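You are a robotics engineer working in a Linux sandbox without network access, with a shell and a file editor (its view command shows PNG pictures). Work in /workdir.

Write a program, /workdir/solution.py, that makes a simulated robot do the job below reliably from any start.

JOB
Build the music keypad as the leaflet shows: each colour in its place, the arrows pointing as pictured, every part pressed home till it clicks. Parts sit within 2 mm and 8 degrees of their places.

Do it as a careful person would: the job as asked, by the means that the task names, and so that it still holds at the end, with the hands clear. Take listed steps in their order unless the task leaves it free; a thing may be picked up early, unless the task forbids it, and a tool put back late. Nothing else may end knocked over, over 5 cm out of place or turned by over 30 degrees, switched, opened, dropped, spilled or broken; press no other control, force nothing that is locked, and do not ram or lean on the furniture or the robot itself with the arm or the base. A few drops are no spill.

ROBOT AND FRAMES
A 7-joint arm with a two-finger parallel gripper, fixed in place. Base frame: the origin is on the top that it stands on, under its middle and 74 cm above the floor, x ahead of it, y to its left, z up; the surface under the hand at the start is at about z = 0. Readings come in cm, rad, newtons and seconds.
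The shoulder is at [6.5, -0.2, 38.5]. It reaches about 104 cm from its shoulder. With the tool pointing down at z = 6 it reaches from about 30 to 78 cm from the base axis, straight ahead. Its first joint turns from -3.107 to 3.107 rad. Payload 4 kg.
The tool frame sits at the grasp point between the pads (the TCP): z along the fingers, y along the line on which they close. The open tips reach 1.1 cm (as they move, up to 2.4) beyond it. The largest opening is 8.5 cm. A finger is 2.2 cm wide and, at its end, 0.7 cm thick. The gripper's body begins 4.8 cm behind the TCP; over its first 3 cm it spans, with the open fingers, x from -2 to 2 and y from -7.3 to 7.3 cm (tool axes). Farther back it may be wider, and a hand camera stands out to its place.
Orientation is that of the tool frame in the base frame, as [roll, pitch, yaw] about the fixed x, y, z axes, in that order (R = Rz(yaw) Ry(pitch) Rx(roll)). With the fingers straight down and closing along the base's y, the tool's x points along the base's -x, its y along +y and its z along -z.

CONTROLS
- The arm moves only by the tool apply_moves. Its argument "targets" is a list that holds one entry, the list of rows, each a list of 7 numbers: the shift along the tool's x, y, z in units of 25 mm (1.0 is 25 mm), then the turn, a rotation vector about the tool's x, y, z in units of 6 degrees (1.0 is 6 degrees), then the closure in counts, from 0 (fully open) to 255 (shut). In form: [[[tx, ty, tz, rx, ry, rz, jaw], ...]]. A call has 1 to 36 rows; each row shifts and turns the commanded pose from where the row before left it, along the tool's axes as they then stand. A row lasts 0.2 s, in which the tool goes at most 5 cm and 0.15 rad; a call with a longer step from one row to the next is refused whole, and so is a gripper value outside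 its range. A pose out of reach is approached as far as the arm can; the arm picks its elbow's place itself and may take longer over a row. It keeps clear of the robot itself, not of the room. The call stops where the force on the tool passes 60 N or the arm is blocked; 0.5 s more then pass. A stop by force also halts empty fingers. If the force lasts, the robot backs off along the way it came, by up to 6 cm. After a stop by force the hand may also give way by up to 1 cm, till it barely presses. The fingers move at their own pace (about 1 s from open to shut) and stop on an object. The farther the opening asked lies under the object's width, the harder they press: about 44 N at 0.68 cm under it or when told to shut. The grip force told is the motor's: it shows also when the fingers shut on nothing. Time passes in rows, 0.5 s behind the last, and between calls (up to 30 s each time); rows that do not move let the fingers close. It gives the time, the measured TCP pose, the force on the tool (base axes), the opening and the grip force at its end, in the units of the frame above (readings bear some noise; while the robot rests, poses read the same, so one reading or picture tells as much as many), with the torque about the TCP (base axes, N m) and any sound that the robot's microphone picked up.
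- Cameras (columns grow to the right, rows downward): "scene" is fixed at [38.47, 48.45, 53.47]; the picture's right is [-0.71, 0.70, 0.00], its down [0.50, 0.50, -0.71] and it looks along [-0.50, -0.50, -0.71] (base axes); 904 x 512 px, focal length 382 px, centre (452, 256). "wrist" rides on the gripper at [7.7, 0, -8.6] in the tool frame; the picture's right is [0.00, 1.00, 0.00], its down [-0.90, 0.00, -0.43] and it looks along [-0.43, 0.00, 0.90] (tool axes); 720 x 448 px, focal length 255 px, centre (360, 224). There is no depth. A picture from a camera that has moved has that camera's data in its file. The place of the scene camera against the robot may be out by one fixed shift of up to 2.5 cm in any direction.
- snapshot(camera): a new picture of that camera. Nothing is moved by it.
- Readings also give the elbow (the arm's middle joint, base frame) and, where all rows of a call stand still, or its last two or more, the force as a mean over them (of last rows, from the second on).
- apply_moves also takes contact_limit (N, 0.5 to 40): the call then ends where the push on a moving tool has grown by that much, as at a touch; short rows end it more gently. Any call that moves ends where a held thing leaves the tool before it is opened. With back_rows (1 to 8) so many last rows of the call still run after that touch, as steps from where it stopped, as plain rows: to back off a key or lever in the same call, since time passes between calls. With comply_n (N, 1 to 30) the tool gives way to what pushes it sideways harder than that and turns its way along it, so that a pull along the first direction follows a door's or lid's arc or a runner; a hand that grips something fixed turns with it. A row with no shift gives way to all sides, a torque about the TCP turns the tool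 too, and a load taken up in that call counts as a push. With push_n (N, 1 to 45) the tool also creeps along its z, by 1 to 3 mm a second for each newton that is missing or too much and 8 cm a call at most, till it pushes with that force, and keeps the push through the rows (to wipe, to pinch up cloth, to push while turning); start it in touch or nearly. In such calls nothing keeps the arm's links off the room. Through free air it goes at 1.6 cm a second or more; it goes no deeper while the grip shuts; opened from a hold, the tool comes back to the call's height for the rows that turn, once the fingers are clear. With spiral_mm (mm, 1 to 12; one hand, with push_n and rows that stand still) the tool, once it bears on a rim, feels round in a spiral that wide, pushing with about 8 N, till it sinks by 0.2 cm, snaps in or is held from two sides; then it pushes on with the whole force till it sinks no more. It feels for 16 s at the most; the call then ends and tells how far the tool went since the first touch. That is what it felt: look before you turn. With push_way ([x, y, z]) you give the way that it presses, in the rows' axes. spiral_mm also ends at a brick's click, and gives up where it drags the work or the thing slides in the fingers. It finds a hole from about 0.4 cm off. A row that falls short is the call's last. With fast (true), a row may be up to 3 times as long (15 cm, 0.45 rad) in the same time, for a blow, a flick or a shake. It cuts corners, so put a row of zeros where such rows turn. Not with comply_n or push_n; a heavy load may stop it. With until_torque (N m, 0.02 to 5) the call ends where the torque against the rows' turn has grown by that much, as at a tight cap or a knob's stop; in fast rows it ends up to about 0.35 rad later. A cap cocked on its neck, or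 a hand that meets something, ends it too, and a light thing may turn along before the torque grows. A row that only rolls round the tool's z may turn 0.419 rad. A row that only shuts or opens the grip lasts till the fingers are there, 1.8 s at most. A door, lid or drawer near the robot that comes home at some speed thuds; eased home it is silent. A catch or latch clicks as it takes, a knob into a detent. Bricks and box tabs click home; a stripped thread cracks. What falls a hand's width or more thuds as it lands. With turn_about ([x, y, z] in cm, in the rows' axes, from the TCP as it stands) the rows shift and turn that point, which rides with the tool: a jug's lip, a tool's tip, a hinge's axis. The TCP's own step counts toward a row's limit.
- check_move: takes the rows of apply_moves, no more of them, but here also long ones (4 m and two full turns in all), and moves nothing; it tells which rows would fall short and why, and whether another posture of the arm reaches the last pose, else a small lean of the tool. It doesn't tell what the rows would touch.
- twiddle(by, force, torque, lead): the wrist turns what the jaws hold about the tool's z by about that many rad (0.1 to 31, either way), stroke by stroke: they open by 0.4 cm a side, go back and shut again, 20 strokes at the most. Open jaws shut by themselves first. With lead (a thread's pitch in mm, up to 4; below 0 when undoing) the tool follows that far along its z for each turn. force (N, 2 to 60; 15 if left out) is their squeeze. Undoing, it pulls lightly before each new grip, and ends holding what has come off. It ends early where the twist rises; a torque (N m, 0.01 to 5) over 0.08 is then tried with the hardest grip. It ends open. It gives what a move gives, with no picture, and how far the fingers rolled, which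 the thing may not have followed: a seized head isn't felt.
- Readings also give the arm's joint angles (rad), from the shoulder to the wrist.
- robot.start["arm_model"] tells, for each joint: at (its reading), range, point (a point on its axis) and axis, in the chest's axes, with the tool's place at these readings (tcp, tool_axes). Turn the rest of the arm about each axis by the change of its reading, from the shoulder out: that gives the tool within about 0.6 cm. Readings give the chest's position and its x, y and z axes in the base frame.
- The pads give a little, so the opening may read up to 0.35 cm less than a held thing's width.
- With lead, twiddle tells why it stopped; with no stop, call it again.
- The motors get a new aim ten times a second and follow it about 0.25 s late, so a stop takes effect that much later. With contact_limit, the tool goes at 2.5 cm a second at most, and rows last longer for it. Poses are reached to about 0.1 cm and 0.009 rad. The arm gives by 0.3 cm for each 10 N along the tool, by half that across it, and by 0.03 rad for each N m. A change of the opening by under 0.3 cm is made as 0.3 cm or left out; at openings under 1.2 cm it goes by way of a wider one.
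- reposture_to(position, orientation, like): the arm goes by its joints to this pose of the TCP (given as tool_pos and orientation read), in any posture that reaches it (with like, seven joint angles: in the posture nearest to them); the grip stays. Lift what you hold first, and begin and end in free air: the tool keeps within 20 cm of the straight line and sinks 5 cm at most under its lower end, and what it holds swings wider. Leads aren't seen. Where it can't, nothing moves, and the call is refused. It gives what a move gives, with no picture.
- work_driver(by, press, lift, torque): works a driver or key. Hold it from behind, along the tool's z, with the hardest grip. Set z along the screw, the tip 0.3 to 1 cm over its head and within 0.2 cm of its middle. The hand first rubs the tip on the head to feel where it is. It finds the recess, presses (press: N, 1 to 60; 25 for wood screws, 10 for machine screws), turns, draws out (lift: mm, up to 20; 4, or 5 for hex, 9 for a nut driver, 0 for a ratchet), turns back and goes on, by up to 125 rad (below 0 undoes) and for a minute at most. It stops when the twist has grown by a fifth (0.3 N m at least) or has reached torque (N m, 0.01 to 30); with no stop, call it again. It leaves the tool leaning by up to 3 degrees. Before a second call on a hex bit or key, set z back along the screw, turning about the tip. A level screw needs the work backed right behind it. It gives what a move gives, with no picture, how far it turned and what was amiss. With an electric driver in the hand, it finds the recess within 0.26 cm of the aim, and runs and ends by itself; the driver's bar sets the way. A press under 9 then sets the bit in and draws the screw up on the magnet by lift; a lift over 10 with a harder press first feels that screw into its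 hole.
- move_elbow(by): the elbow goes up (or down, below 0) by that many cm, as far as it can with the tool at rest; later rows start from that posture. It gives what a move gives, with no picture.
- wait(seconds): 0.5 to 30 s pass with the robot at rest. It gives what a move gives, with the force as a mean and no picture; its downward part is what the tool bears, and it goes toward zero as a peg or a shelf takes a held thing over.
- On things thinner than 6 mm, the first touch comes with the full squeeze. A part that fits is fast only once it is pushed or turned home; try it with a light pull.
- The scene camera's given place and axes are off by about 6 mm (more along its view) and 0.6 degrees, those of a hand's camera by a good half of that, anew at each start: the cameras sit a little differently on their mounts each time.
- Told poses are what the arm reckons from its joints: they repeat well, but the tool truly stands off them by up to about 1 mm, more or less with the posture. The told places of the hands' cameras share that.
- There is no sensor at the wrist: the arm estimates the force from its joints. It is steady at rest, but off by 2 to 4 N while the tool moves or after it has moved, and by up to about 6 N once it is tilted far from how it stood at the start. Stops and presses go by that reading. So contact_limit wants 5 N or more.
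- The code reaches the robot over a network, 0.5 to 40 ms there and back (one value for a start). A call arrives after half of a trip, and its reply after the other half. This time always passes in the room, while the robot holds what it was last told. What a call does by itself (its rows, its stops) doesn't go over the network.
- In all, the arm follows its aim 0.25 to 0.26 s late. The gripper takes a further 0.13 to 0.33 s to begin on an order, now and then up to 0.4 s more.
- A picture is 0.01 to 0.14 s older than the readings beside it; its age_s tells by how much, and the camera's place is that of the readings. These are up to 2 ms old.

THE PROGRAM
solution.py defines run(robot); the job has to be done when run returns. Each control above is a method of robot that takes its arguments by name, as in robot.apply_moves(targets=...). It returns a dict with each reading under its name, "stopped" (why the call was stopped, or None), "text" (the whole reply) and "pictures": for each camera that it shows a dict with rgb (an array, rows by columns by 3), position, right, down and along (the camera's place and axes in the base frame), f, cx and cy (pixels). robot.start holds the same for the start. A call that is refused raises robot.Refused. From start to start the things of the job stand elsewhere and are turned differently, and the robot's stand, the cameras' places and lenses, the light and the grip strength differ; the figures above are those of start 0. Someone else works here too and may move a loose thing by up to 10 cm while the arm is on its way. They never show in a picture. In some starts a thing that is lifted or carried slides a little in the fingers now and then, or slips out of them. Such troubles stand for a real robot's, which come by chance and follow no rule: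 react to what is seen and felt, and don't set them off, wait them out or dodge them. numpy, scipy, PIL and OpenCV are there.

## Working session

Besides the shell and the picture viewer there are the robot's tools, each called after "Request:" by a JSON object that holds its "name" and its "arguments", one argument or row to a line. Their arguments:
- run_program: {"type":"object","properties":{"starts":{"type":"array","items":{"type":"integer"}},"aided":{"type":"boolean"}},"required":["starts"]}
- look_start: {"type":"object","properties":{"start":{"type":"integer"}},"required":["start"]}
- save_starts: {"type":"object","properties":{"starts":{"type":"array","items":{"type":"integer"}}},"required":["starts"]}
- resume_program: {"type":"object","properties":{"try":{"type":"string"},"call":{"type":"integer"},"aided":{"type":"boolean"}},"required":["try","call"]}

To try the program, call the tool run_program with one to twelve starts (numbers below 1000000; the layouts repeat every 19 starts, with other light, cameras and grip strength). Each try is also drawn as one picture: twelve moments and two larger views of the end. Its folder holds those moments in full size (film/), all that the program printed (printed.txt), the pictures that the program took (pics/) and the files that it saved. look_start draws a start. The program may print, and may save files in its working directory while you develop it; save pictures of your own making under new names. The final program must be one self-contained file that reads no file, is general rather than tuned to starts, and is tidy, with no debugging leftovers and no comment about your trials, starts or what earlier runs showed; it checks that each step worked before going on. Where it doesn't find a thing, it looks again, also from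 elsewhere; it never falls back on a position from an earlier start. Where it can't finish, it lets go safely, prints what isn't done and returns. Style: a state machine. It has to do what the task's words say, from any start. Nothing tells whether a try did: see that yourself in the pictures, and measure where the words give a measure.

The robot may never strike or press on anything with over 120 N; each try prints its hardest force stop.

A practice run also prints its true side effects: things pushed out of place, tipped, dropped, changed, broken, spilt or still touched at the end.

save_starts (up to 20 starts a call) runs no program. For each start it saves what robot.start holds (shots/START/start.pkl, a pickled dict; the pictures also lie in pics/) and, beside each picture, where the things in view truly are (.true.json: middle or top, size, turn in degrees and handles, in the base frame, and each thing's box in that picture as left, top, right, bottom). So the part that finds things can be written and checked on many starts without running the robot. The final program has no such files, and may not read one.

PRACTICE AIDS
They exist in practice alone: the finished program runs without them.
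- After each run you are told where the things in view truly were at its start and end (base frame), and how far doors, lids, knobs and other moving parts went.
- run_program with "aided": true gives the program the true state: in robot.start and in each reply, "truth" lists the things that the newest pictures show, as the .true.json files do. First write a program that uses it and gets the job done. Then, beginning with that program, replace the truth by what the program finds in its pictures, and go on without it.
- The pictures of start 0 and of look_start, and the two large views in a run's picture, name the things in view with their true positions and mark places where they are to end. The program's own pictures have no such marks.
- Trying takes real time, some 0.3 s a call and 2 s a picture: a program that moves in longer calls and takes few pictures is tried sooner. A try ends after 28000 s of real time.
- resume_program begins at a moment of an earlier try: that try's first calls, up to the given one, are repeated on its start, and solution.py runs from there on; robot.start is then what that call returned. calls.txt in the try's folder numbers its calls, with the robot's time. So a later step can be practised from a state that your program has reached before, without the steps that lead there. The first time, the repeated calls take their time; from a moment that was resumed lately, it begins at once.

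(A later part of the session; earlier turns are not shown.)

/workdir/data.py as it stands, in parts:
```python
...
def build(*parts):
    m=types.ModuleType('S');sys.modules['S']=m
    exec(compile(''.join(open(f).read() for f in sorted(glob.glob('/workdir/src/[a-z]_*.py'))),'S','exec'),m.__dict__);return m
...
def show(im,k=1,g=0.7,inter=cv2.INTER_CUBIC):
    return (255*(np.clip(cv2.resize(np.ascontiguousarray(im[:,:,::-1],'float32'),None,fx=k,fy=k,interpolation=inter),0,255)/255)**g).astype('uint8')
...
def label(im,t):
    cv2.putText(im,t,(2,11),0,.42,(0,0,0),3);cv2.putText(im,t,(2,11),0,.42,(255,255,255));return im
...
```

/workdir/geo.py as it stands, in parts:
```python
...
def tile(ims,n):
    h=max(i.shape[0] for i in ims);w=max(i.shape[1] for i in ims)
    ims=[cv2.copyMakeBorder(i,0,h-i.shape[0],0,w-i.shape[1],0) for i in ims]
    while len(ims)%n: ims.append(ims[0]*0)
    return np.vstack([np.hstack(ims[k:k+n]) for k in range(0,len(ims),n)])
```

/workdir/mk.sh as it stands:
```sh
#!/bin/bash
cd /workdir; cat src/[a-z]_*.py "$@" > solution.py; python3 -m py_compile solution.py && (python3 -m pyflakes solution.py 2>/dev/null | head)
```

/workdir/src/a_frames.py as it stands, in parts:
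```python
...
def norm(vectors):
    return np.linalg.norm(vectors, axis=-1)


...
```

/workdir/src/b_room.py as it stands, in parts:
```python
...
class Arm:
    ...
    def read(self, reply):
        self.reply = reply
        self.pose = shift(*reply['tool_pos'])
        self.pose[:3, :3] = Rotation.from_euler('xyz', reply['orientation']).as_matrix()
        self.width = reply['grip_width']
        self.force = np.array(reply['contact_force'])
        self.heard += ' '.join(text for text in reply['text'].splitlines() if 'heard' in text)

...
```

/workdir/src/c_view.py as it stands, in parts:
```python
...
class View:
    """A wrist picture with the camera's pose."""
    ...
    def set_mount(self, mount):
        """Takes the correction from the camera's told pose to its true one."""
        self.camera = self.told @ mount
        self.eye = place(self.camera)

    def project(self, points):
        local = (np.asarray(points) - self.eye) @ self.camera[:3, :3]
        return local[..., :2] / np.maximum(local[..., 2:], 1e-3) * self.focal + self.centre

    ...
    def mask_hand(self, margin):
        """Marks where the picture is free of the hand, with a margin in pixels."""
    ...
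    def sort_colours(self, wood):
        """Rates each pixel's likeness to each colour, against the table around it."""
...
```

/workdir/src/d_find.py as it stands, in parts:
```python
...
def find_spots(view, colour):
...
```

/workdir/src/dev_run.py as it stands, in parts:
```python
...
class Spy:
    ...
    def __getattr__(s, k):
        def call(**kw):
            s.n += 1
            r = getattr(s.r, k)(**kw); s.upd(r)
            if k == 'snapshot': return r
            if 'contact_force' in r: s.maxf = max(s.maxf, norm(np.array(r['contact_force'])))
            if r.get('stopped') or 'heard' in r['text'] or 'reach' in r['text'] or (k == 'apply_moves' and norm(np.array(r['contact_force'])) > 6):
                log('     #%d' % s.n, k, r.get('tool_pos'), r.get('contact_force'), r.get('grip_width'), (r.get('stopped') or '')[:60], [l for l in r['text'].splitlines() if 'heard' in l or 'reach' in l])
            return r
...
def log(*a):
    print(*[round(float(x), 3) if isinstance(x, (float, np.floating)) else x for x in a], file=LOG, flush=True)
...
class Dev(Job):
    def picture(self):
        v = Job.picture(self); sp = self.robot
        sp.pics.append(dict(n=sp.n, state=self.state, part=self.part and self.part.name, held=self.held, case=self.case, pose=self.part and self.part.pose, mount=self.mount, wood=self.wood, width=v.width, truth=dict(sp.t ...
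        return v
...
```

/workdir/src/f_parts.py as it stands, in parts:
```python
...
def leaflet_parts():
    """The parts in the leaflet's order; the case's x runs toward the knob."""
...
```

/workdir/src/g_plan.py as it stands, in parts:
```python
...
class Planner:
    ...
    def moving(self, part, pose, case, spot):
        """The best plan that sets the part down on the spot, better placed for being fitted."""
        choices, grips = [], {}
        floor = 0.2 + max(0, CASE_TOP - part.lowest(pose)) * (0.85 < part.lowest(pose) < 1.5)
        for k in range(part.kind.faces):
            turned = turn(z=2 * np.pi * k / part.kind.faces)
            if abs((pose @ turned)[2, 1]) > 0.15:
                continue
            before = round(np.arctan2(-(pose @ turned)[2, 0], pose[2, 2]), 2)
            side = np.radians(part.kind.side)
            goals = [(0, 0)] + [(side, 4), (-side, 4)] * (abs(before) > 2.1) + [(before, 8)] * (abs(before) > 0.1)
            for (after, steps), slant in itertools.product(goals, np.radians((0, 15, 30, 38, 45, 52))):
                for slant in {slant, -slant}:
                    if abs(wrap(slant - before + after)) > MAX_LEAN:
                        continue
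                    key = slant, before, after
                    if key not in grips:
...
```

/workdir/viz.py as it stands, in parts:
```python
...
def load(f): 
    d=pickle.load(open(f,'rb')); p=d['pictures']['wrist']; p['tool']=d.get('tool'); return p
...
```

```bash
cd /workdir; wc -l src/*.py; cat runs/016_start7/log.txt | cut -c1-190 | head -90
```

```text
   74 src/a_frames.py
  228 src/b_room.py
  114 src/c_view.py
  112 src/d_find.py
   56 src/dev_collect.py
   60 src/dev_run.py
   37 src/dev_t.py
  249 src/e_shape.py
  155 src/f_parts.py
  154 src/g_plan.py
  485 src/h_job.py
 1724 total
survey #0 None t 0.0
  votes 30.6 5 [50. 30.  0.] 0.0
find_case #13 None t 23.7
calibrate #15 None t 27.2
     #25 move_elbow [59.47, 13.18, 14.81] [1.0, -0.8, 0.9] 3.08  ['out of reach, approached as far as the arm can: row 1']
   [ 0.008 -0.244  0.091] [-0.004  0.004  0.003] [0.01 0.01 0.02 0.03 0.02 0.03] [57.352  6.395  0.   ]
seek #28 blue switch t 45.3
  sure 0.89 [51.049 -3.109 -0.016] tilt 0.0 out 0 [ 0.049 -0.009 -0.016]
choose #32 blue switch t 49.4
  pick [-0.068 45.351  3.404  0.232 -0.    -0.   ] to [ 0.104 47.973  4.32   0.263 -0.    -0.   ] FIT
grasp #32 blue switch t 49.4
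  w 1.31 held [-0.159  0.     3.462] seen [-0.043  0.005  0.   ] sure 0.854
carry #39 blue switch t 60.4
insert #40 blue switch t 61.7
     #43 apply_moves [53.69, 4.99, 4.44] [1.9, -0.2, 1.5] 1.31 stopped in row 9: the force on the tool changed by as much a []
     #44 apply_moves [53.69, 4.99, 4.43] [1.0, 0.5, 6.7] 1.31  []
     #45 apply_moves [53.71, 5.02, 4.32] [-1.3, 0.0, 13.1] 1.31  ['heard: snap']
  seen [-0.001 -0.    -0.   ] sure 0.865 height 0.111 -> verify
verify #48 blue switch t 70.5
  share 1.0 case 0.871 [57.293  6.392 -0.054]
seek #49 red switch t 70.5
  sure 0.828 [68.389 -1.911 -0.002] tilt 0.0 out 1 [-0.011 -0.011 -0.002]
choose #55 red switch t 76.4
  pick [-0.032 62.605  3.418 -0.372 -0.     0.   ] to [ 0.114 49.757  4.266  0.255 -0.    -0.   ] FIT
grasp #55 red switch t 76.4
  w 1.36 held [-0.204  0.     3.4  ] seen [-0.003  0.052 -0.   ] sure 0.834
carry #62 red switch t 85.9
insert #63 red switch t 87.8
     #66 apply_moves [55.52, 5.66, 4.6] [2.4, 0.0, -0.1] 1.36 stopped in row 7: the force on the tool changed by as much a []
     #68 apply_moves [55.51, 5.67, 4.23] [-1.4, 0.6, 6.4] 1.36  ['heard: snap']
  seen [ 0.    -0.046  0.   ] sure 0.868 height 0.295 -> verify
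verify #71 red switch t 96.2
  share 1.0 case 0.886 [57.322  6.411 -0.071]
seek #72 yellow switch t 96.2
  sure 0.895 [69.26   8.553 -0.019] tilt 0.0 out 0 [ 0.06  -0.047 -0.019]
choose #76 yellow switch t 99.5
  pick [ 0.133 64.018  3.401 -0.424 -0.     0.   ] to [ 0.124 51.633  4.249  0.247 -0.    -0.   ] FIT
grasp #76 yellow switch t 99.5
  w 1.36 held [-0.26   0.     3.377] seen [0.004 0.008 0.   ] sure 0.788
carry #83 yellow switch t 109.0
insert #84 yellow switch t 110.7
     #87 apply_moves [57.34, 6.39, 4.36] [1.3, 0.1, 0.2] 1.36 stopped in row 9: the force on the tool changed by as much a []
     #89 apply_moves [57.35, 6.39, 4.34] [-3.4, -0.6, 13.4] 1.36  []
     #90 apply_moves [57.33, 6.41, 4.24] [-5.5, -0.9, 17.7] 1.36  ['heard: snap']
  seen [-0.004 -0.005 -0.   ] sure 0.863 height 0.104 -> verify
verify #93 yellow switch t 120.4
  share 0.986 case 0.83 [57.337  6.361 -0.038]
seek #94 green switch t 120.4
  sure 0.902 [38.287 12.619 -0.011] tilt 0.0 out 0 [-0.013  0.019 -0.011]
choose #98 green switch t 125.4
  pick [ 0.37  34.841  3.409 -0.495 -0.     0.   ] to [ 0.132 53.491  4.282  0.238 -0.    -0.   ] FIT
grasp #98 green switch t 125.4
  w 1.36 held [-0.198  0.     3.383] seen [-0.087  0.005  0.   ] sure 0.681
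carry #105 green switch t 134.8
insert #106 green switch t 137.0
     #109 apply_moves [59.09, 7.09, 4.37] [1.1, 0.7, 1.3] 1.36 stopped in row 9: the force on the tool changed by as much a []
     #110 apply_moves [59.1, 7.09, 4.36] [-0.8, 0.3, 6.7] 1.36  []
     #111 apply_moves [59.1, 7.09, 4.35] [-3.7, -0.2, 14.3] 1.36  []
     #112 apply_moves [59.1, 7.09, 4.34] [-5.8, -0.6, 20.0] 1.36  []
     #113 apply_moves [59.1, 7.1, 4.27] [-8.0, -1.0, 26.1] 1.36  ['heard: snap']
  seen [ 0.129 -0.005  0.   ] sure 0.761 height 0.069 -> verify
verify #116 green switch t 147.6
  share 1.0 case 0.8 [57.443  6.427 -0.014]
seek #117 teal cap t 147.6
  sure 1.096 [72.267 12.594 -0.033] tilt 0.0 out 0 [-0.033 -0.006 -0.008]
choose #121 teal cap t 150.9
Traceback (most recent call last):
  File "solution.py", line 1628, in run
    try: job.run()
         ~~~~~~~^^
  File "solution.py", line 1117, in run
    state = state()
  File "solution.py", line 1609, in g
    try: r = f(self)
             ~^^^^^^
  File "solution.py", line 1431, in choose
    self.plan = planner.moving(part, part.pose, self.case, self.free_spot())
                ~~~~~~~~~~~~~~^^^^^^^^^^^^^^^^^^^^^^^^^^^^^^^^^^^^^^^^^^^^^^
  File "solution.py", line 1065, in moving
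    goals = [(0, 0)] + [(side, 4), (-side, 4)] * (abs(before) > 2.1) + [(before, 8)] * (abs(before) > 0.1)
                       ~~~~~~~~~~~~~~~~~~~~~~~~^~~~~~~~~~~~~~~~~~~~~
TypeError: can't multiply sequence by non-int of type 'numpy.bool'
```

```bash
cd /workdir; sed -i 's/before = round(np.arctan2(-(pose @ turned)\[2, 0\], pose\[2, 2\]), 2)/before = round(float(np.arctan2(-(pose @ turned)[2, 0], pose[2, 2])), 2)/' src/g_plan.py; ./mk.sh src/dev_run.py
```

```text
(no output)
```

Request:
{"name": "run_program", "arguments": {
  "starts": [7,0,3,12],
  "aided": true
}}

```text
start 7: the program ran to its end; ended at 298 s after 241 calls; force stops 0; side effects: none; picture: runs/017_start7/film.png
truly, at the start (base frame, cm): keypad case middle [57.3, 6.4, 1.4], turned 21.0 degrees; blue key switch middle [51.0, -3.1, 0.9], turned 99.0 degrees; teal key cap middle [72.3, 12.6, 0.5], turned -179.0 degrees; red key switch middle [68.4, -1.9, 0.9], turned 67.0 degrees; white key cap middle [54.5, -9.8, 0.5], turned -62.0 degrees; yellow key switch middle [69.2, 8.6, 0.9], turned -107.0 degrees; pink key cap middle [75.6, -5.2, 0.5], turned 46.0 degrees; green key switch middle [38.3, 12.6, 0.9], turned 83.0 degrees; orange key cap middle [48.8, -16.1, 0.5], turned -75.0 degrees; volume knob middle [55.1, -4.1, 0.8], turned -68.0 degrees; switch holder middle [39.9, 2.7, 0.4], turned 0.0 degrees; keypad leaflet middle [50.2, 29.4, 13.3], turned 0.0 degrees
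truly, at the end (base frame, cm): keypad case middle [57.4, 6.4, 1.4], turned 21.0 degrees; teal key cap middle [53.6, 5.0, 2.9], turned 21.0 degrees; white key cap middle [55.3, 5.7, 2.9], turned 21.0 degrees; pink key cap middle [57.1, 6.3, 2.9], turned 111.0 degrees; orange key cap middle [58.9, 7.0, 2.9], turned 21.0 degrees; volume knob middle [61.5, 8.0, 2.5], turned -47.0 degrees; switch holder middle [39.9, 2.7, 0.4], turned 0.0 degrees; keypad leaflet middle [50.2, 29.4, 13.3], turned 0.0 degrees
The keypad is built.
['teal cap set down'] calls 241 pics 71 t 298.2 cpu 33 maxf 28

start 0: the program ran to its end; ended at 529 s after 374 calls; force stops 0; side effects: none; picture: runs/017_start0/film.png
truly, at the start (base frame, cm): keypad case middle [36.1, 1.8, 1.4], turned -93.0 degrees; blue key switch middle [8.8, 29.7, 0.9], turned -116.0 degrees; teal key cap middle [43.0, 20.4, 0.5], turned 178.0 degrees; red key switch middle [25.1, 14.5, 0.9], turned -75.0 degrees; white key cap middle [41.3, 12.2, 0.5], turned -37.0 degrees; yellow key switch middle [26.6, 10.6, 0.9], turned 38.0 degrees; pink key cap middle [26.4, 27.6, 0.5], turned -165.0 degrees; green key switch middle [33.7, 22.0, 0.9], turned 27.0 degrees; orange key cap middle [21.1, 25.1, 0.5], turned 149.0 degrees; volume knob middle [12.5, 23.1, 0.8], turned -35.0 degrees; keypad leaflet middle [17.1, 49.2, 13.3], turned -1.0 degrees; switch holder middle [4.3, 18.1, 0.4], turned 5.0 degrees
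truly, at the end (base frame, cm): keypad case middle [36.1, 1.8, 1.4], turned -93.0 degrees; blue key switch middle [54.9, 0.0, 0.8], turned 0.0 degrees; teal key cap middle [43.0, 20.4, 0.5], turned 178.0 degrees; red key switch middle [25.1, 14.5, 0.9], turned -75.0 degrees; white key cap middle [41.3, 12.2, 0.5], turned -37.0 degrees; yellow key switch middle [26.6, 10.6, 0.9], turned 38.0 degrees; pink key cap middle [26.4, 27.6, 0.5], turned -165.0 degrees; green key switch middle [33.7, 22.0, 0.9], turned 27.0 degrees; orange key cap middle [21.1, 25.1, 0.5], turned 149.0 degrees; volume knob middle [12.5, 23.1, 0.8], turned -35.0 degrees
grasp: the blue switch was not gripped
carry: the arm did not get there
seek: the arm did not get there
seek: the arm did not get there
seek: the arm did not get there
seek: the arm did not get there
set_down: the blue switch does not stay upright
set_down: the blue switch does not stay upright
set_down: the blue switch does not stay upright
set_down: the blue switch slipped out
seek: the arm did not get there
seek: the arm did not get there
seek: the arm did not get there
Not fitted: blue switch, red switch, yellow switch, green switch, teal cap, white cap, pink cap, orange cap, knob
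['blue switch set down', 'blue switch set down', 'blue switch set down', 'blue switch set down', 'blue switch set down', 'blue switch set down', 'blue switch set down', 'blue switch set down', 'blue switch set down', 'blue switch set down', 'blue switch set down', 'blue switch set down', 'blue switch set down', 'blue switch set down'] calls 374 pics 96 t 528.9 cpu 81 maxf 16

start 3: the program ran to its end; ended at 1215 s after 866 calls; force stops 1, the hardest at 65 N; side effects: none; picture: runs/017_start3/film.png
truly, at the start (base frame, cm): keypad case middle [26.6, 29.5, 1.4], turned -117.0 degrees; blue key switch middle [3.0, 24.2, 0.9], turned -142.0 degrees; teal key cap middle [37.1, 5.2, 0.5], turned 96.0 degrees; red key switch middle [30.9, 19.1, 0.9], turned 39.0 degrees; white key cap middle [23.6, 16.9, 0.5], turned 118.0 degrees; yellow key switch middle [29.5, 9.3, 0.9], turned 58.0 degrees; pink key cap middle [58.7, 10.0, 0.5], turned -36.0 degrees; green key switch middle [22.3, 9.0, 0.9], turned 79.0 degrees; orange key cap middle [33.2, -3.8, 0.5], turned 172.0 degrees; volume knob middle [31.1, 14.0, 0.8], turned 57.0 degrees; keypad leaflet middle [33.1, 47.7, 13.3], turned -6.0 degrees; switch holder middle [12.2, 17.5, 0.4], turned -6.0 degrees
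truly, at the end (base frame, cm): keypad case middle [26.6, 29.5, 1.4], turned -117.0 degrees; blue key switch middle [28.5, 33.2, 1.8], turned 153.0 degrees; teal key cap middle [37.1, 5.2, 0.5], turned 96.0 degrees; red key switch middle [27.6, 31.5, 1.8], turned 63.0 degrees; white key cap middle [23.6, 16.9, 0.5], turned 118.0 degrees; yellow key switch middle [42.8, 23.8, 0.7], turned -27.0 degrees; pink key cap middle [58.7, 10.0, 0.5], turned -36.0 degrees; green key switch middle [22.3, 9.0, 0.9], turned 79.0 degrees; orange key cap middle [33.2, -3.8, 0.5], turned 172.0 degrees; volume knob middle [31.1, 14.0, 0.8], turned 57.0 degrees; switch holder middle [12.2, 17.5, 0.4], turned -6.0 degrees; keypad leaflet middle [33.1, 47.7, 13.3], turned -6.0 degrees
grasp: the yellow switch was not gripped
set_down: the yellow switch does not stay upright
set_down: the arm did not get there
set_down: the yellow switch does not stay upright
set_down: the yellow switch does not stay upright
set_down: the yellow switch does not stay upright
set_down: the yellow switch does not stay upright
set_down: the yellow switch does not stay upright
set_down: the yellow switch does not stay upright
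set_down: the yellow switch slipped out
seek: the arm did not get there
seek: the yellow switch is not in sight
seek: the yellow switch is not in sight
Not fitted: yellow switch, green switch, teal cap, white cap, pink cap, orange cap, knob
['blue switch set down', 'yellow switch set down', 'yellow switch set down', 'yellow switch set down', 'yellow switch set down', 'yellow switch set down', 'yellow switch set down', 'yellow switch set down', 'yellow switch set down', 'yellow switch set down', 'yellow switch set down', 'yellow switch set down', 'yellow switch set down', 'yellow switch set down', 'yellow switch set down', 'yellow switch set down', 'yellow switch set down', 'yellow switch set down', 'yellow switch set down', 'yellow switch set down', 'yellow switch set down', 'yellow switch set down', 'yellow switch set down', 'yellow switch set down', 'yellow switch set down', 'yellow switch set down', 'yellow switch set down', 'yellow switch set down', 'yellow switch set down', 'yellow switch set down', 'yellow switch set down', 'yellow switch set down'] calls 866 pics 235 t 1215.1 cpu 188 maxf 31

start 12: the program ran to its end; ended at 904 s after 417 calls; force stops 0; side effects: none; picture: runs/017_start12/film.png
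truly, at the start (base frame, cm): keypad case middle [33.8, 24.9, 1.4], turned 57.0 degrees; blue key switch middle [29.5, 12.7, 0.9], turned 179.0 degrees; teal key cap middle [52.4, 7.3, 0.5], turned 128.0 degrees; red key switch middle [19.7, -3.6, 0.9], turned 67.0 degrees; white key cap middle [44.6, -3.2, 0.5], turned 71.0 degrees; yellow key switch middle [27.5, 6.6, 0.9], turned -82.0 degrees; pink key cap middle [51.5, 23.0, 0.5], turned 108.0 degrees; green key switch middle [25.7, 12.5, 0.9], turned 133.0 degrees; orange key cap middle [46.4, 6.3, 0.5], turned -2.0 degrees; volume knob middle [33.8, 9.8, 0.8], turned -150.0 degrees
truly, at the end (base frame, cm): keypad case middle [40.1, 19.1, 1.4], turned 65.0 degrees; blue key switch middle [29.8, 14.7, 0.8], turned 176.0 degrees; teal key cap middle [52.4, 7.3, 0.5], turned 128.0 degrees; red key switch middle [19.7, -3.6, 0.9], turned 67.0 degrees; white key cap middle [44.6, -3.2, 0.5], turned 71.0 degrees; yellow key switch middle [27.5, 6.6, 0.9], turned -82.0 degrees; pink key cap middle [51.5, 23.0, 0.5], turned 108.0 degrees; green key switch middle [25.7, 12.5, 0.9], turned 133.0 degrees; orange key cap middle [46.4, 6.3, 0.5], turned -2.0 degrees; volume knob middle [33.8, 9.8, 0.8], turned -150.0 degrees
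insert: the blue switch slipped out
seek: the blue switch is not in sight
seek: the blue switch is not in sight
seek: the blue switch is not in sight
seek: the blue switch is not in sight
seek: the blue switch is not in sight
seek: the blue switch is not in sight
seek: the blue switch is not in sight
seek: the blue switch is not in sight
seek: the blue switch is not in sight
seek: the blue switch is not in sight
seek: the blue switch is not in sight
seek: the blue switch is not in sight
Not fitted: blue switch, red switch, yellow switch, green switch, teal cap, white cap, pink cap, orange cap, knob
[] calls 417 pics 198 t 903.9 cpu 52 maxf 5
```

```bash
cd /workdir; cut -c1-170 runs/017_start0/log.txt | head -70; echo; cut -c1-200 runs/017_start12/log.txt | head -32
```

```text
survey #0 None t 0.0
  votes 32.209 5 [17. 50.  0.] 0.0
find_case #13 None t 21.2
calibrate #15 None t 26.2
     #25 move_elbow [38.57, 8.31, 14.33] [0.9, -0.2, 0.7] 3.1  ['out of reach, approached as far as the arm can: row 1']
   [ 0.028  0.1   -0.307] [-0.004 -0.004  0.001] [0.02 0.02 0.01 0.03 0.01 0.03] [36.056  1.835  0.   ]
seek #28 blue switch t 45.4
  sure 0.831 [ 8.765 29.752  0.009] tilt 0.0 out 0 [-0.035  0.052  0.009]
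choose #32 blue switch t 52.7
  pick [ 1.476 30.067  3.429 -0.369 -0.     0.   ] to [ 0.187 30.763  4.32  -1.801  0.     0.   ] FIT
grasp #32 blue switch t 52.7
     #37 apply_moves [8.77, 30.24, 4.06] [-1.9, 4.4, 15.1] 0.0  []
  TROUBLE the blue switch was not gripped
recover #38 blue switch t 63.9
seek #39 blue switch t 64.8
  sure 0.742 [ 8.803 29.647  0.096] tilt 31.793 out 0 [0.007 0.008 0.061]
choose #43 blue switch t 69.2
  pick [ 1.876 41.625  2.897  0.683 -0.351  0.43 ] to [ 0.187 30.763  4.32  -1.801  0.     0.   ] FIT
grasp #43 blue switch t 69.2
  w 1.37 held [-0.178  0.     3.323] seen [0.021 0.017 0.   ] sure 0.762
carry #50 blue switch t 82.1
     #51 apply_moves [28.83, 19.66, 7.46] [-0.9, 2.5, -1.3] 0.0 stopped in row 22: the held thing left the tool; the command []
  TROUBLE the arm did not get there
recover #51 blue switch t 86.8
seek #51 blue switch t 86.8
     #52 apply_moves [-22.38, 15.03, 7.57] [-1.2, 0.1, 0.0] 3.1  ["out of reach, approached as far as the arm can: row 25 (row 25: the arm would meet the robot's body; sh
  TROUBLE the arm did not get there
recover #52 blue switch t 97.0
seek #52 blue switch t 97.0
     #53 apply_moves [-22.45, 14.98, 7.54] [-0.6, 0.7, -0.3] 3.1  ["out of reach, approached as far as the arm can: row 1 (row 1: the arm would meet the robot's body; sho
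  TROUBLE the arm did not get there
recover #53 blue switch t 97.8
seek #53 blue switch t 97.8
     #54 apply_moves [-22.44, 14.98, 7.54] [-0.6, 0.7, -0.2] 3.1  ["out of reach, approached as far as the arm can: row 1 (row 1: the arm would meet the robot's body; sho
  TROUBLE the arm did not get there
recover #54 blue switch t 98.6
seek #54 blue switch t 98.6
     #55 apply_moves [-22.27, 13.38, 7.54] [-0.1, -0.2, 0.3] 3.1  ["out of reach, approached as far as the arm can: row 3 (row 3: the arm would meet the robot's body; sho
  TROUBLE the arm did not get there
recover #55 blue switch t 100.5
seek #55 blue switch t 100.5
     #57 move_elbow [-21.17, 13.36, 7.39] [-1.2, 0.5, 0.0] 3.1  ['out of reach, approached as far as the arm can: row 1']
  sure 0.575 [31.018 13.422  1.051] tilt 111.057 out 1 [-0.068 -0.005  0.028]
choose #65 blue switch t 118.8
  pick [ 0.501 29.134  2.648  0.25  -0.001 -0.002] to [ 0.    47.839  2.647  0.    -0.     0.   ] MOVE
grasp #65 blue switch t 118.8
  w 1.55 held [-0.828  0.     1.598] seen [-0.025  0.019 -0.   ] sure 0.772
set_down #72 blue switch t 130.7
     #75 apply_moves [53.82, 0.05, 2.63] [-0.5, 1.8, 1.3] 1.55 stopped in row 8: the force on the tool changed by as much a []
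seek #78 blue switch t 140.0
  sure 0.661 [52.976  0.076  1.047] tilt 111.411 out 0 [0.014 0.064 0.019]
choose #82 blue switch t 143.3
  pick [ 0.002 47.962  2.639 -0.015 -0.001  0.004] to [ 0.261 47.412  2.647 -0.    -0.     0.   ] MOVE
grasp #82 blue switch t 143.3
  w 1.55 held [-0.77   0.     1.639] seen [0.007 0.009 0.   ] sure 0.829
set_down #89 blue switch t 153.0
     #92 apply_moves [51.85, 12.23, 2.68] [0.1, 0.6, 1.0] 1.55 stopped in row 9: the force on the tool changed by as much a []
seek #95 blue switch t 161.0
  sure 0.658 [51.101 12.057  1.054] tilt 111.834 out 0 [ 0.008 -0.027  0.019]
choose #99 blue switch t 164.7
  pick [ 0.261 47.582  2.639  0.    -0.     0.002] to [ 0.    47.836  2.645  0.    -0.     0.   ] MOVE
grasp #99 blue switch t 164.7
  w 1.55 held [-0.815  0.     1.612] seen [ 0.001  0.013 -0.   ] sure 0.793
set_down #106 blue switch t 174.4
     #109 apply_moves [53.78, 0.02, 2.66] [-1.4, 0.2, 0.0] 1.55 stopped in row 10: the force on the tool changed by as much  []
seek #112 blue switch t 182.9
  sure 0.655 [52.96   0.013  1.074] tilt 112.808 out 0 [-0.011  0.009  0.025]
choose #116 blue switch t 186.7
  pick [-0.    47.752  2.645 -0.005  0.001 -0.001] to [ 0.261 47.402  2.65  -0.    -0.     0.   ] MOVE
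grasp #116 blue switch t 186.7

survey #0 None t 0.0
  votes 29.985 7 [35. 44.  0.] -4.0
find_case #17 None t 35.1
calibrate #19 None t 38.2
   [ 0.311  0.367 -0.405] [ 0.007  0.    -0.   ] [0.01 0.03 0.03 0.03 0.01] [33.788 24.884  0.   ]
seek #31 blue switch t 54.7
  sure 0.867 [29.551 12.746 -0.013] tilt 0.0 out 0 [ 0.051  0.046 -0.013]
choose #35 blue switch t 59.3
  pick [ 0.492 26.953  3.407 -0.515 -0.     0.   ] to [ 0.7   33.555  4.32   0.298 -0.    -0.   ] FIT
grasp #35 blue switch t 59.3
     #42 apply_moves [29.71, 12.72, 6.11] [-0.5, -0.6, -0.7] 0.0 stopped in row 3: the held thing left the tool; the commande []
  w 1.24 held [-0.182  0.     3.536] seen [-0.01   0.022  0.   ] sure 0.592
carry #42 blue switch t 69.7
insert #43 blue switch t 72.2
  TROUBLE the blue switch slipped out
recover #43 blue switch t 72.2
seek #43 blue switch t 72.2
     #69 move_elbow [64.41, 18.22, 21.82] [-0.3, 1.0, 1.0] 3.08  ['out of reach, approached as far as the arm can: row 1']
  TROUBLE the blue switch is not in sight
recover #74 blue switch t 140.7
seek #74 blue switch t 140.7
     #100 move_elbow [63.1, 21.83, 22.1] [-0.8, -1.0, 0.7] 3.08  ['out of reach, approached as far as the arm can: row 1']
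  TROUBLE the blue switch is not in sight
recover #105 blue switch t 210.4
seek #105 blue switch t 210.4
     #131 move_elbow [64.35, 18.31, 21.94] [-0.3, 0.2, 0.2] 3.08  ['out of reach, approached as far as the arm can: row 1']
  TROUBLE the blue switch is not in sight
recover #136 blue switch t 278.9
seek #136 blue switch t 278.9
     #162 move_elbow [63.07, 21.97, 22.08] [-0.5, -0.1, 2.6] 3.08  ['out of reach, approached as far as the arm can: row 1']
  TROUBLE the blue switch is not in sight
recover #167 blue switch t 348.5
```

```bash
cd /workdir; cat >> data.py <<'E'
import json
from PIL import Image
def runview(S,run,e):
    f=f"/workdir/runs/{run}/pics/{e['n']:03d}_wrist"
    p=json.load(open(f+'.json'));p=p.get('camera',p) if isinstance(p.get('camera'),dict) else p
    p['rgb']=np.array(Image.open(f+'.png').convert('RGB'))
    v=S.View(p,e['width']);v.set_mount(e['mount']);v.mask_hand(3)
    if e['wood'] is not None: v.sort_colours(e['wood'])
    return v
def runlog(run): return pickle.load(open(f'/workdir/runs/{run}/log.pkl','rb'))
def crop(v,X,n=90,k=3): return show(cv2.getRectSubPix(v.rgb,(n,n),tuple(v.project(np.array(X,float)))),k)
E
cat runs/017_start0/pics/033_wrist.json; ls runs/017_start0/pics | sed -n 28,44p | tr '\n' ' '; sed -n 33,40p runs/017_start0/calls.txt | cut -c1-200; grep -n -B8 -A6 "not gripped" runs/017_start3/log.txt | cut -c1-170;  grep -n  "60 N\|force on the tool pass\|blocked" runs/017_start3/log.txt | cut -c1-200
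```

```text
034_wrist.png 037_wrist.json 037_wrist.png 039_wrist.json 039_wrist.png 042_wrist.json 042_wrist.png 050_wrist.json 050_wrist.png 053_wrist.json 053_wrist.png 056_wrist.json 056_wrist.png 060_wrist.json 060_wrist.png 072_wrist.json 072_wrist.png 33 57.4 s apply_moves
34 57.4 s snapshot
35 58.3 s apply_moves
36 59.8 s apply_moves
37 61.7 s apply_moves
38 63.9 s apply_moves
39 64.8 s apply_moves
40 67.4 s apply_moves
45-verify #90 red switch t 131.5
46-  share 1.0 case 0.728 [26.619 29.529  0.042]
47-seek #91 yellow switch t 131.5
48-  sure 0.862 [29.454  9.253 -0.004] tilt 0.0 out 0 [-0.046 -0.047 -0.004]
49-choose #95 yellow switch t 136.2
50-  pick [ 0.469 28.883  3.545  0.557 -0.074  0.119] to [ 0.977 40.716  4.491  0.122 -0.017  0.139] FIT
51-grasp #95 yellow switch t 136.2
52-     #100 apply_moves [29.63, 9.45, 3.99] [1.4, -0.5, 1.1] 0.0 stopped in row 1: the force on the tool passed its limit at  []
53:  TROUBLE the yellow switch was not gripped
54-recover #101 yellow switch t 146.2
55-seek #102 yellow switch t 147.1
56-     #110 move_elbow [25.08, 15.11, 7.08] [0.4, 0.7, 0.2] 3.09  ['out of reach, approached as far as the arm can: row 1']
57-  sure 0.625 [23.487 12.928  1.048] tilt 110.446 out 1 [-0.005 -0.051  0.034]
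58-choose #111 yellow switch t 159.1
59-  pick [ 0.949 26.639  2.837  0.852 -0.194  0.173] to [ 0.665 55.231  2.833 -0.    -0.     0.262] MOVE
52:     #100 apply_moves [29.63, 9.45, 3.99] [1.4, -0.5, 1.1] 0.0 stopped in row 1: the force on the tool passed its limit at  []
397:     #808 apply_moves [8.39, 29.68, 22.02] [-1.1, -0.3, 0.7] 3.09 stopped in row 27: the arm was blocked (arm near the robot's []cat: runs/017_start0/pics/033_wrist.json: No such file or directory
```

```bash
cd /workdir; sed -n 808p runs/017_start3/calls.txt; cat runs/017_start0/pics/034_wrist.json | tr -d ' \n'; echo; cat > t6.py <<'E'
from data import *
S=build();ims=[];P={p.name:p for p in S.leaflet_parts()}
run='017_start12';L=runlog(run)
for e in [e for e in L if e['n']>43][:10]:
    v=runview(S,run,e);X=np.array(e['truth']['blue switch']['centre'])
    print(e['n'],X,e['truth']['blue switch']['tilt'],v.eye,[(q.point,round(float(q.score),2)) for q in S.find_spots(v,'blue') if S.norm(q.point-X)<5])
    ims.append(label(crop(v,X,60,3.5),str(e['n'])))
run='017_start0';L=runlog(run)
for e in [e for e in L if e['n']>28][:14]:
    v=runview(S,run,e);X=np.array(e['truth']['blue switch']['centre']);ims.append(label(crop(v,X,60,3.5),f"{e['n']} {e['truth']['blue switch']['tilt']}"))
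cv2.imwrite('v/a.png',tile(ims,8))
E
python3 t6.py
```

```text
808 1093.0 s apply_moves
{"position":[34.09,-3.43,16.87],"right":[-0.9332,0.3594,-0.0025],"down":[0.3231,0.8418,0.4325],"along":[0.1575,0.4027,-0.9017],"f":255.2,"cx":360.0,"cy":224.0,"age_s":0.025}Traceback (most recent call last):
  File "/workdir/t6.py", line 5, in <module>
    v=runview(S,run,e);X=np.array(e['truth']['blue switch']['centre'])
  File "/workdir/data.py", line 32, in runview
    p=json.load(open(f+'.json'));p=p.get('camera',p) if isinstance(p.get('camera'),dict) else p
                ~~~~^^^^^^^^^^^
FileNotFoundError: [Errno 2] No such file or directory: '/workdir/runs/017_start12/pics/045_wrist.json'
```

View /workdir/v/a.png

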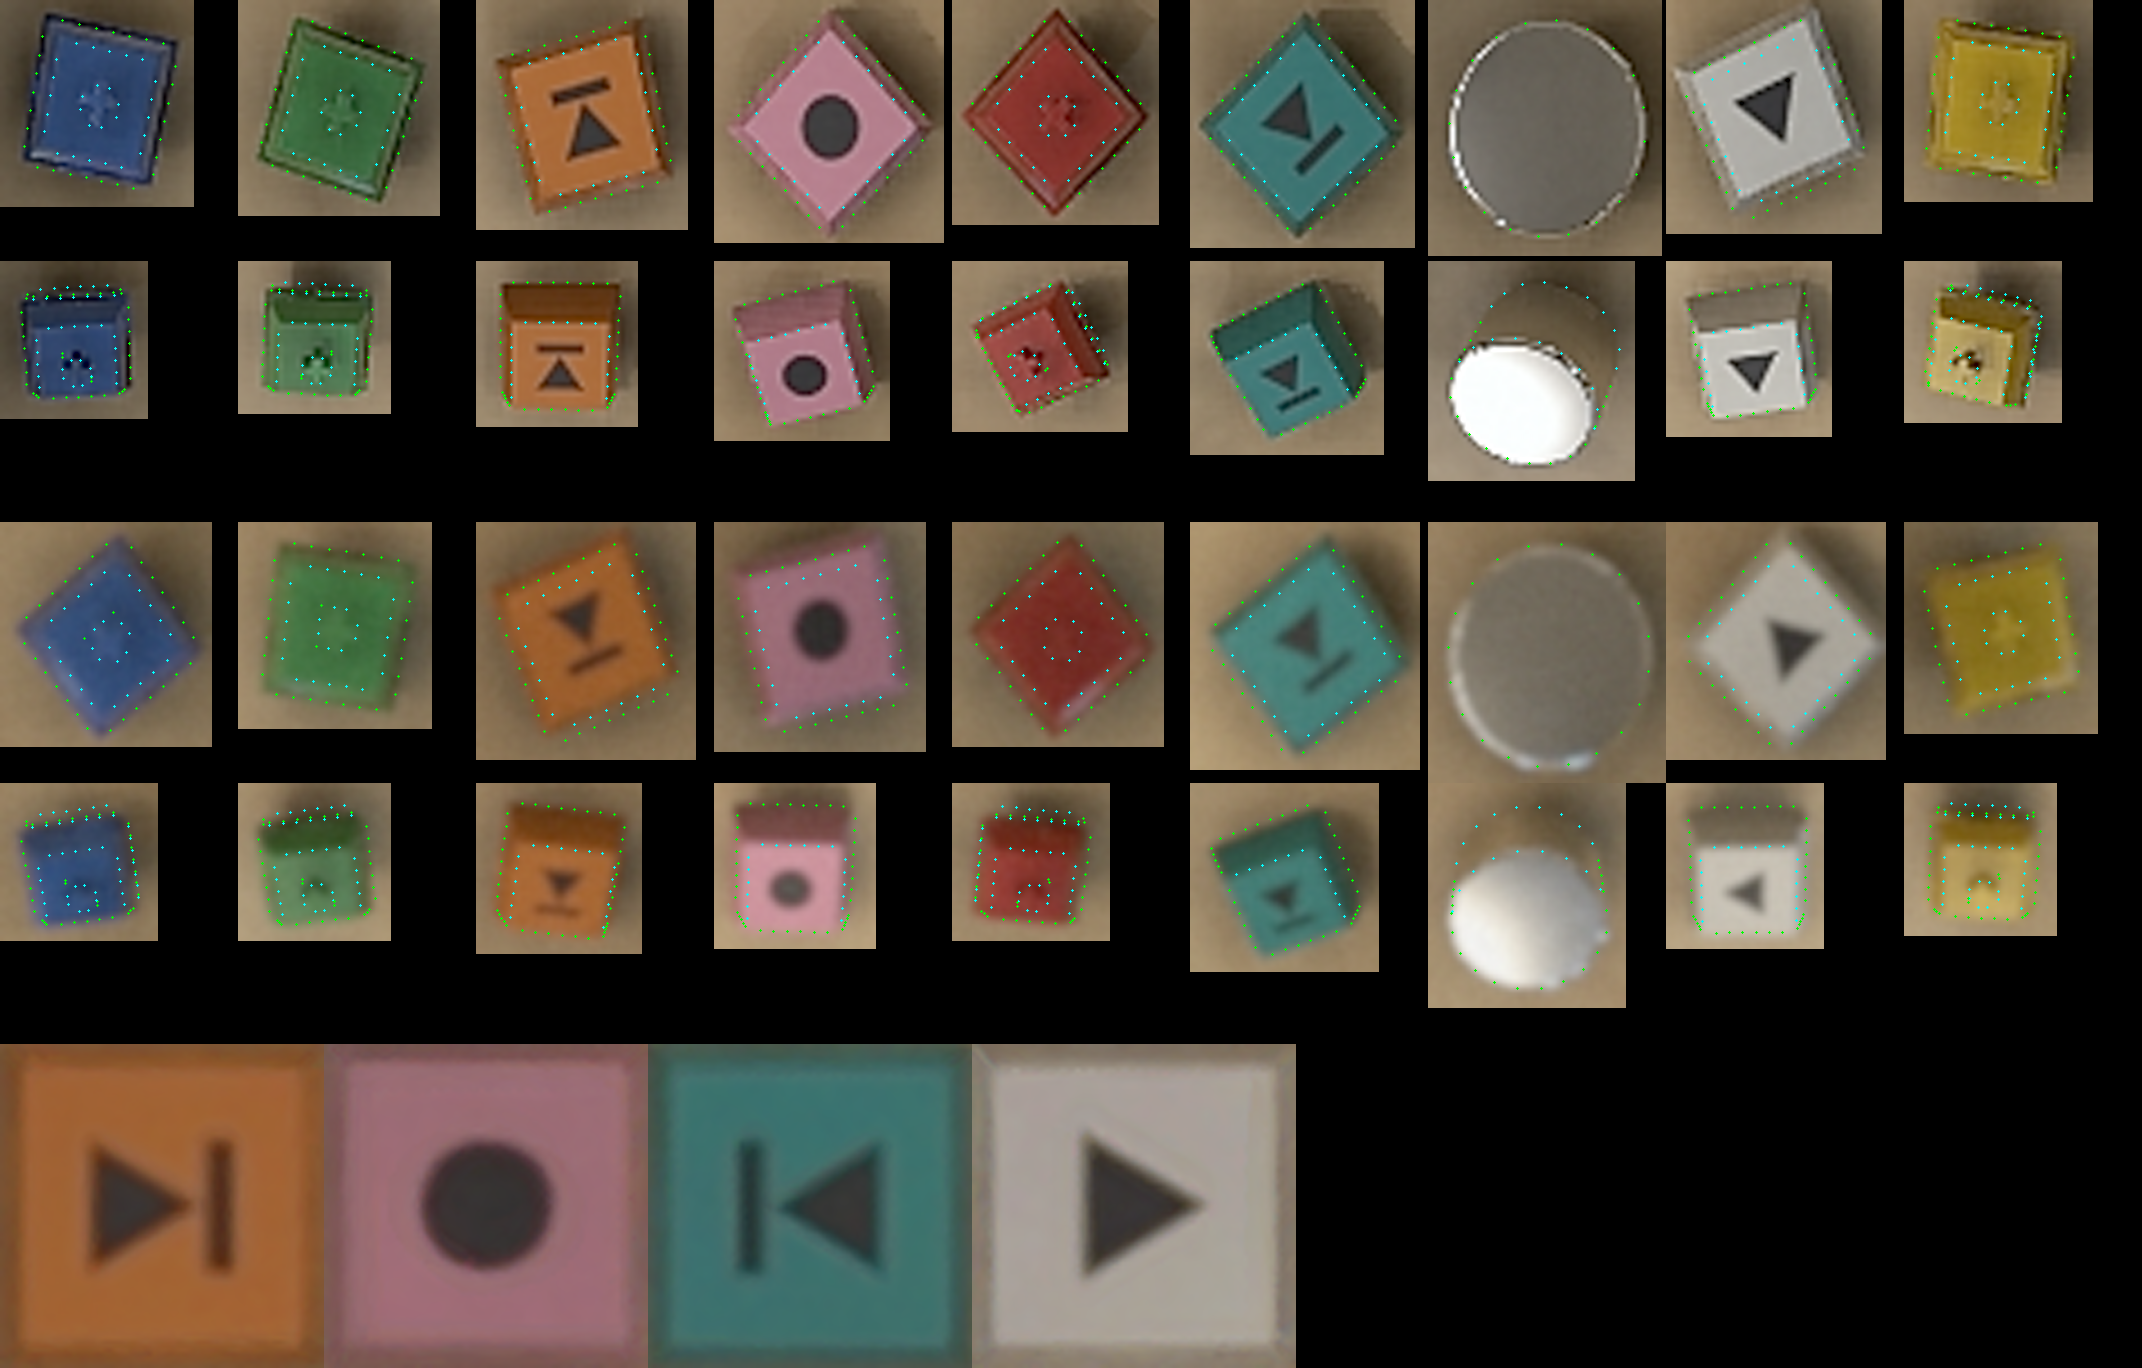

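```bash
cd /workdir; df -h . | tail -1; du -sh runs; ls runs/017_start12/pics | wc -l; rm v/a.png; python3 - <<'E'
s=open('data.py').read()
s=s.replace("""    p=json.load(open(f+'.json'));p=p.get('camera',p) if isinstance(p.get('camera'),dict) else p
    p['rgb']=np.array(Image.open(f+'.png').convert('RGB'))
""","""    if 'pic' in e: p=dict(e['pic']);p['rgb']=cv2.imdecode(p['rgb'],1)
    else:
        p=json.load(open(f+'.json'));p['rgb']=np.array(Image.open(f+'.png').convert('RGB'))
""")
s=s.replace("def runlog(run): return pickle.load(open(f'/workdir/runs/{run}/log.pkl','rb'))","import os\ndef runlog(run): return [e for e in pickle.load(open(f'/workdir/runs/{run}/log.pkl','rb')) if 'pic' in e or os.path.exists(f\"/workdir/runs/{run}/pics/{e['n']:03d}_wrist.png\")]")
open('data.py','w').write(s)
s=open('src/dev_run.py').read()
s=s.replace("            if k == 'snapshot': return r\n","            if k == 'snapshot':\n                s.last = dict(r['pictures'][kw['camera']]); s.last['rgb'] = cv2.imencode('.jpg', s.last['rgb'], [cv2.IMWRITE_JPEG_QUALITY, 99, cv2.IMWRITE_JPEG_SAMPLING_FACTOR, cv2.IMWRITE_JPEG_SAMPLING_FACTOR_444])[1]; return r\n")
s=s.replace("sp.pics.append(dict(n=sp.n,","sp.pics.append(dict(pic=sp.last, n=sp.n,").replace("(r.get('stopped') or '')[:60]","(r.get('stopped') or '').replace('the force on the tool changed by as much as the contact limit', 'touch')[:150]")
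open('src/dev_run.py','w').write(s)
E
python3 t6.py
```

```text
/dev/vda        252G  3.0G   79G   4% /
1.4G	runs
400
47 [29.8 14.7  0.8] 139 [37.276 12.443 16.513] [(array([29.61 , 12.701,  0.9  ]), 1.0)]
51 [29.8 14.7  0.8] 139 [37.236 12.422 12.533] []
57 [29.8 14.7  0.8] 139 [27.53  25.066 31.154] []
65 [29.8 14.7  0.8] 139 [34.733 25.732 31.074] []
67 [29.8 14.7  0.8] 139 [ 8.077 24.328 31.153] []
70 [29.8 14.7  0.8] 139 [18.285 20.748 31.163] []
72 [29.8 14.7  0.8] 139 [36.172 -3.758 31.065] []
80 [29.8 14.7  0.8] 139 [21.819  2.825 30.022] []
82 [29.8 14.7  0.8] 139 [64.128 14.515 30.974] [(array([30.201, 14.885,  0.9  ]), 0.54)]
94 [29.8 14.7  0.8] 139 [60.879 -5.371 30.962] []
```

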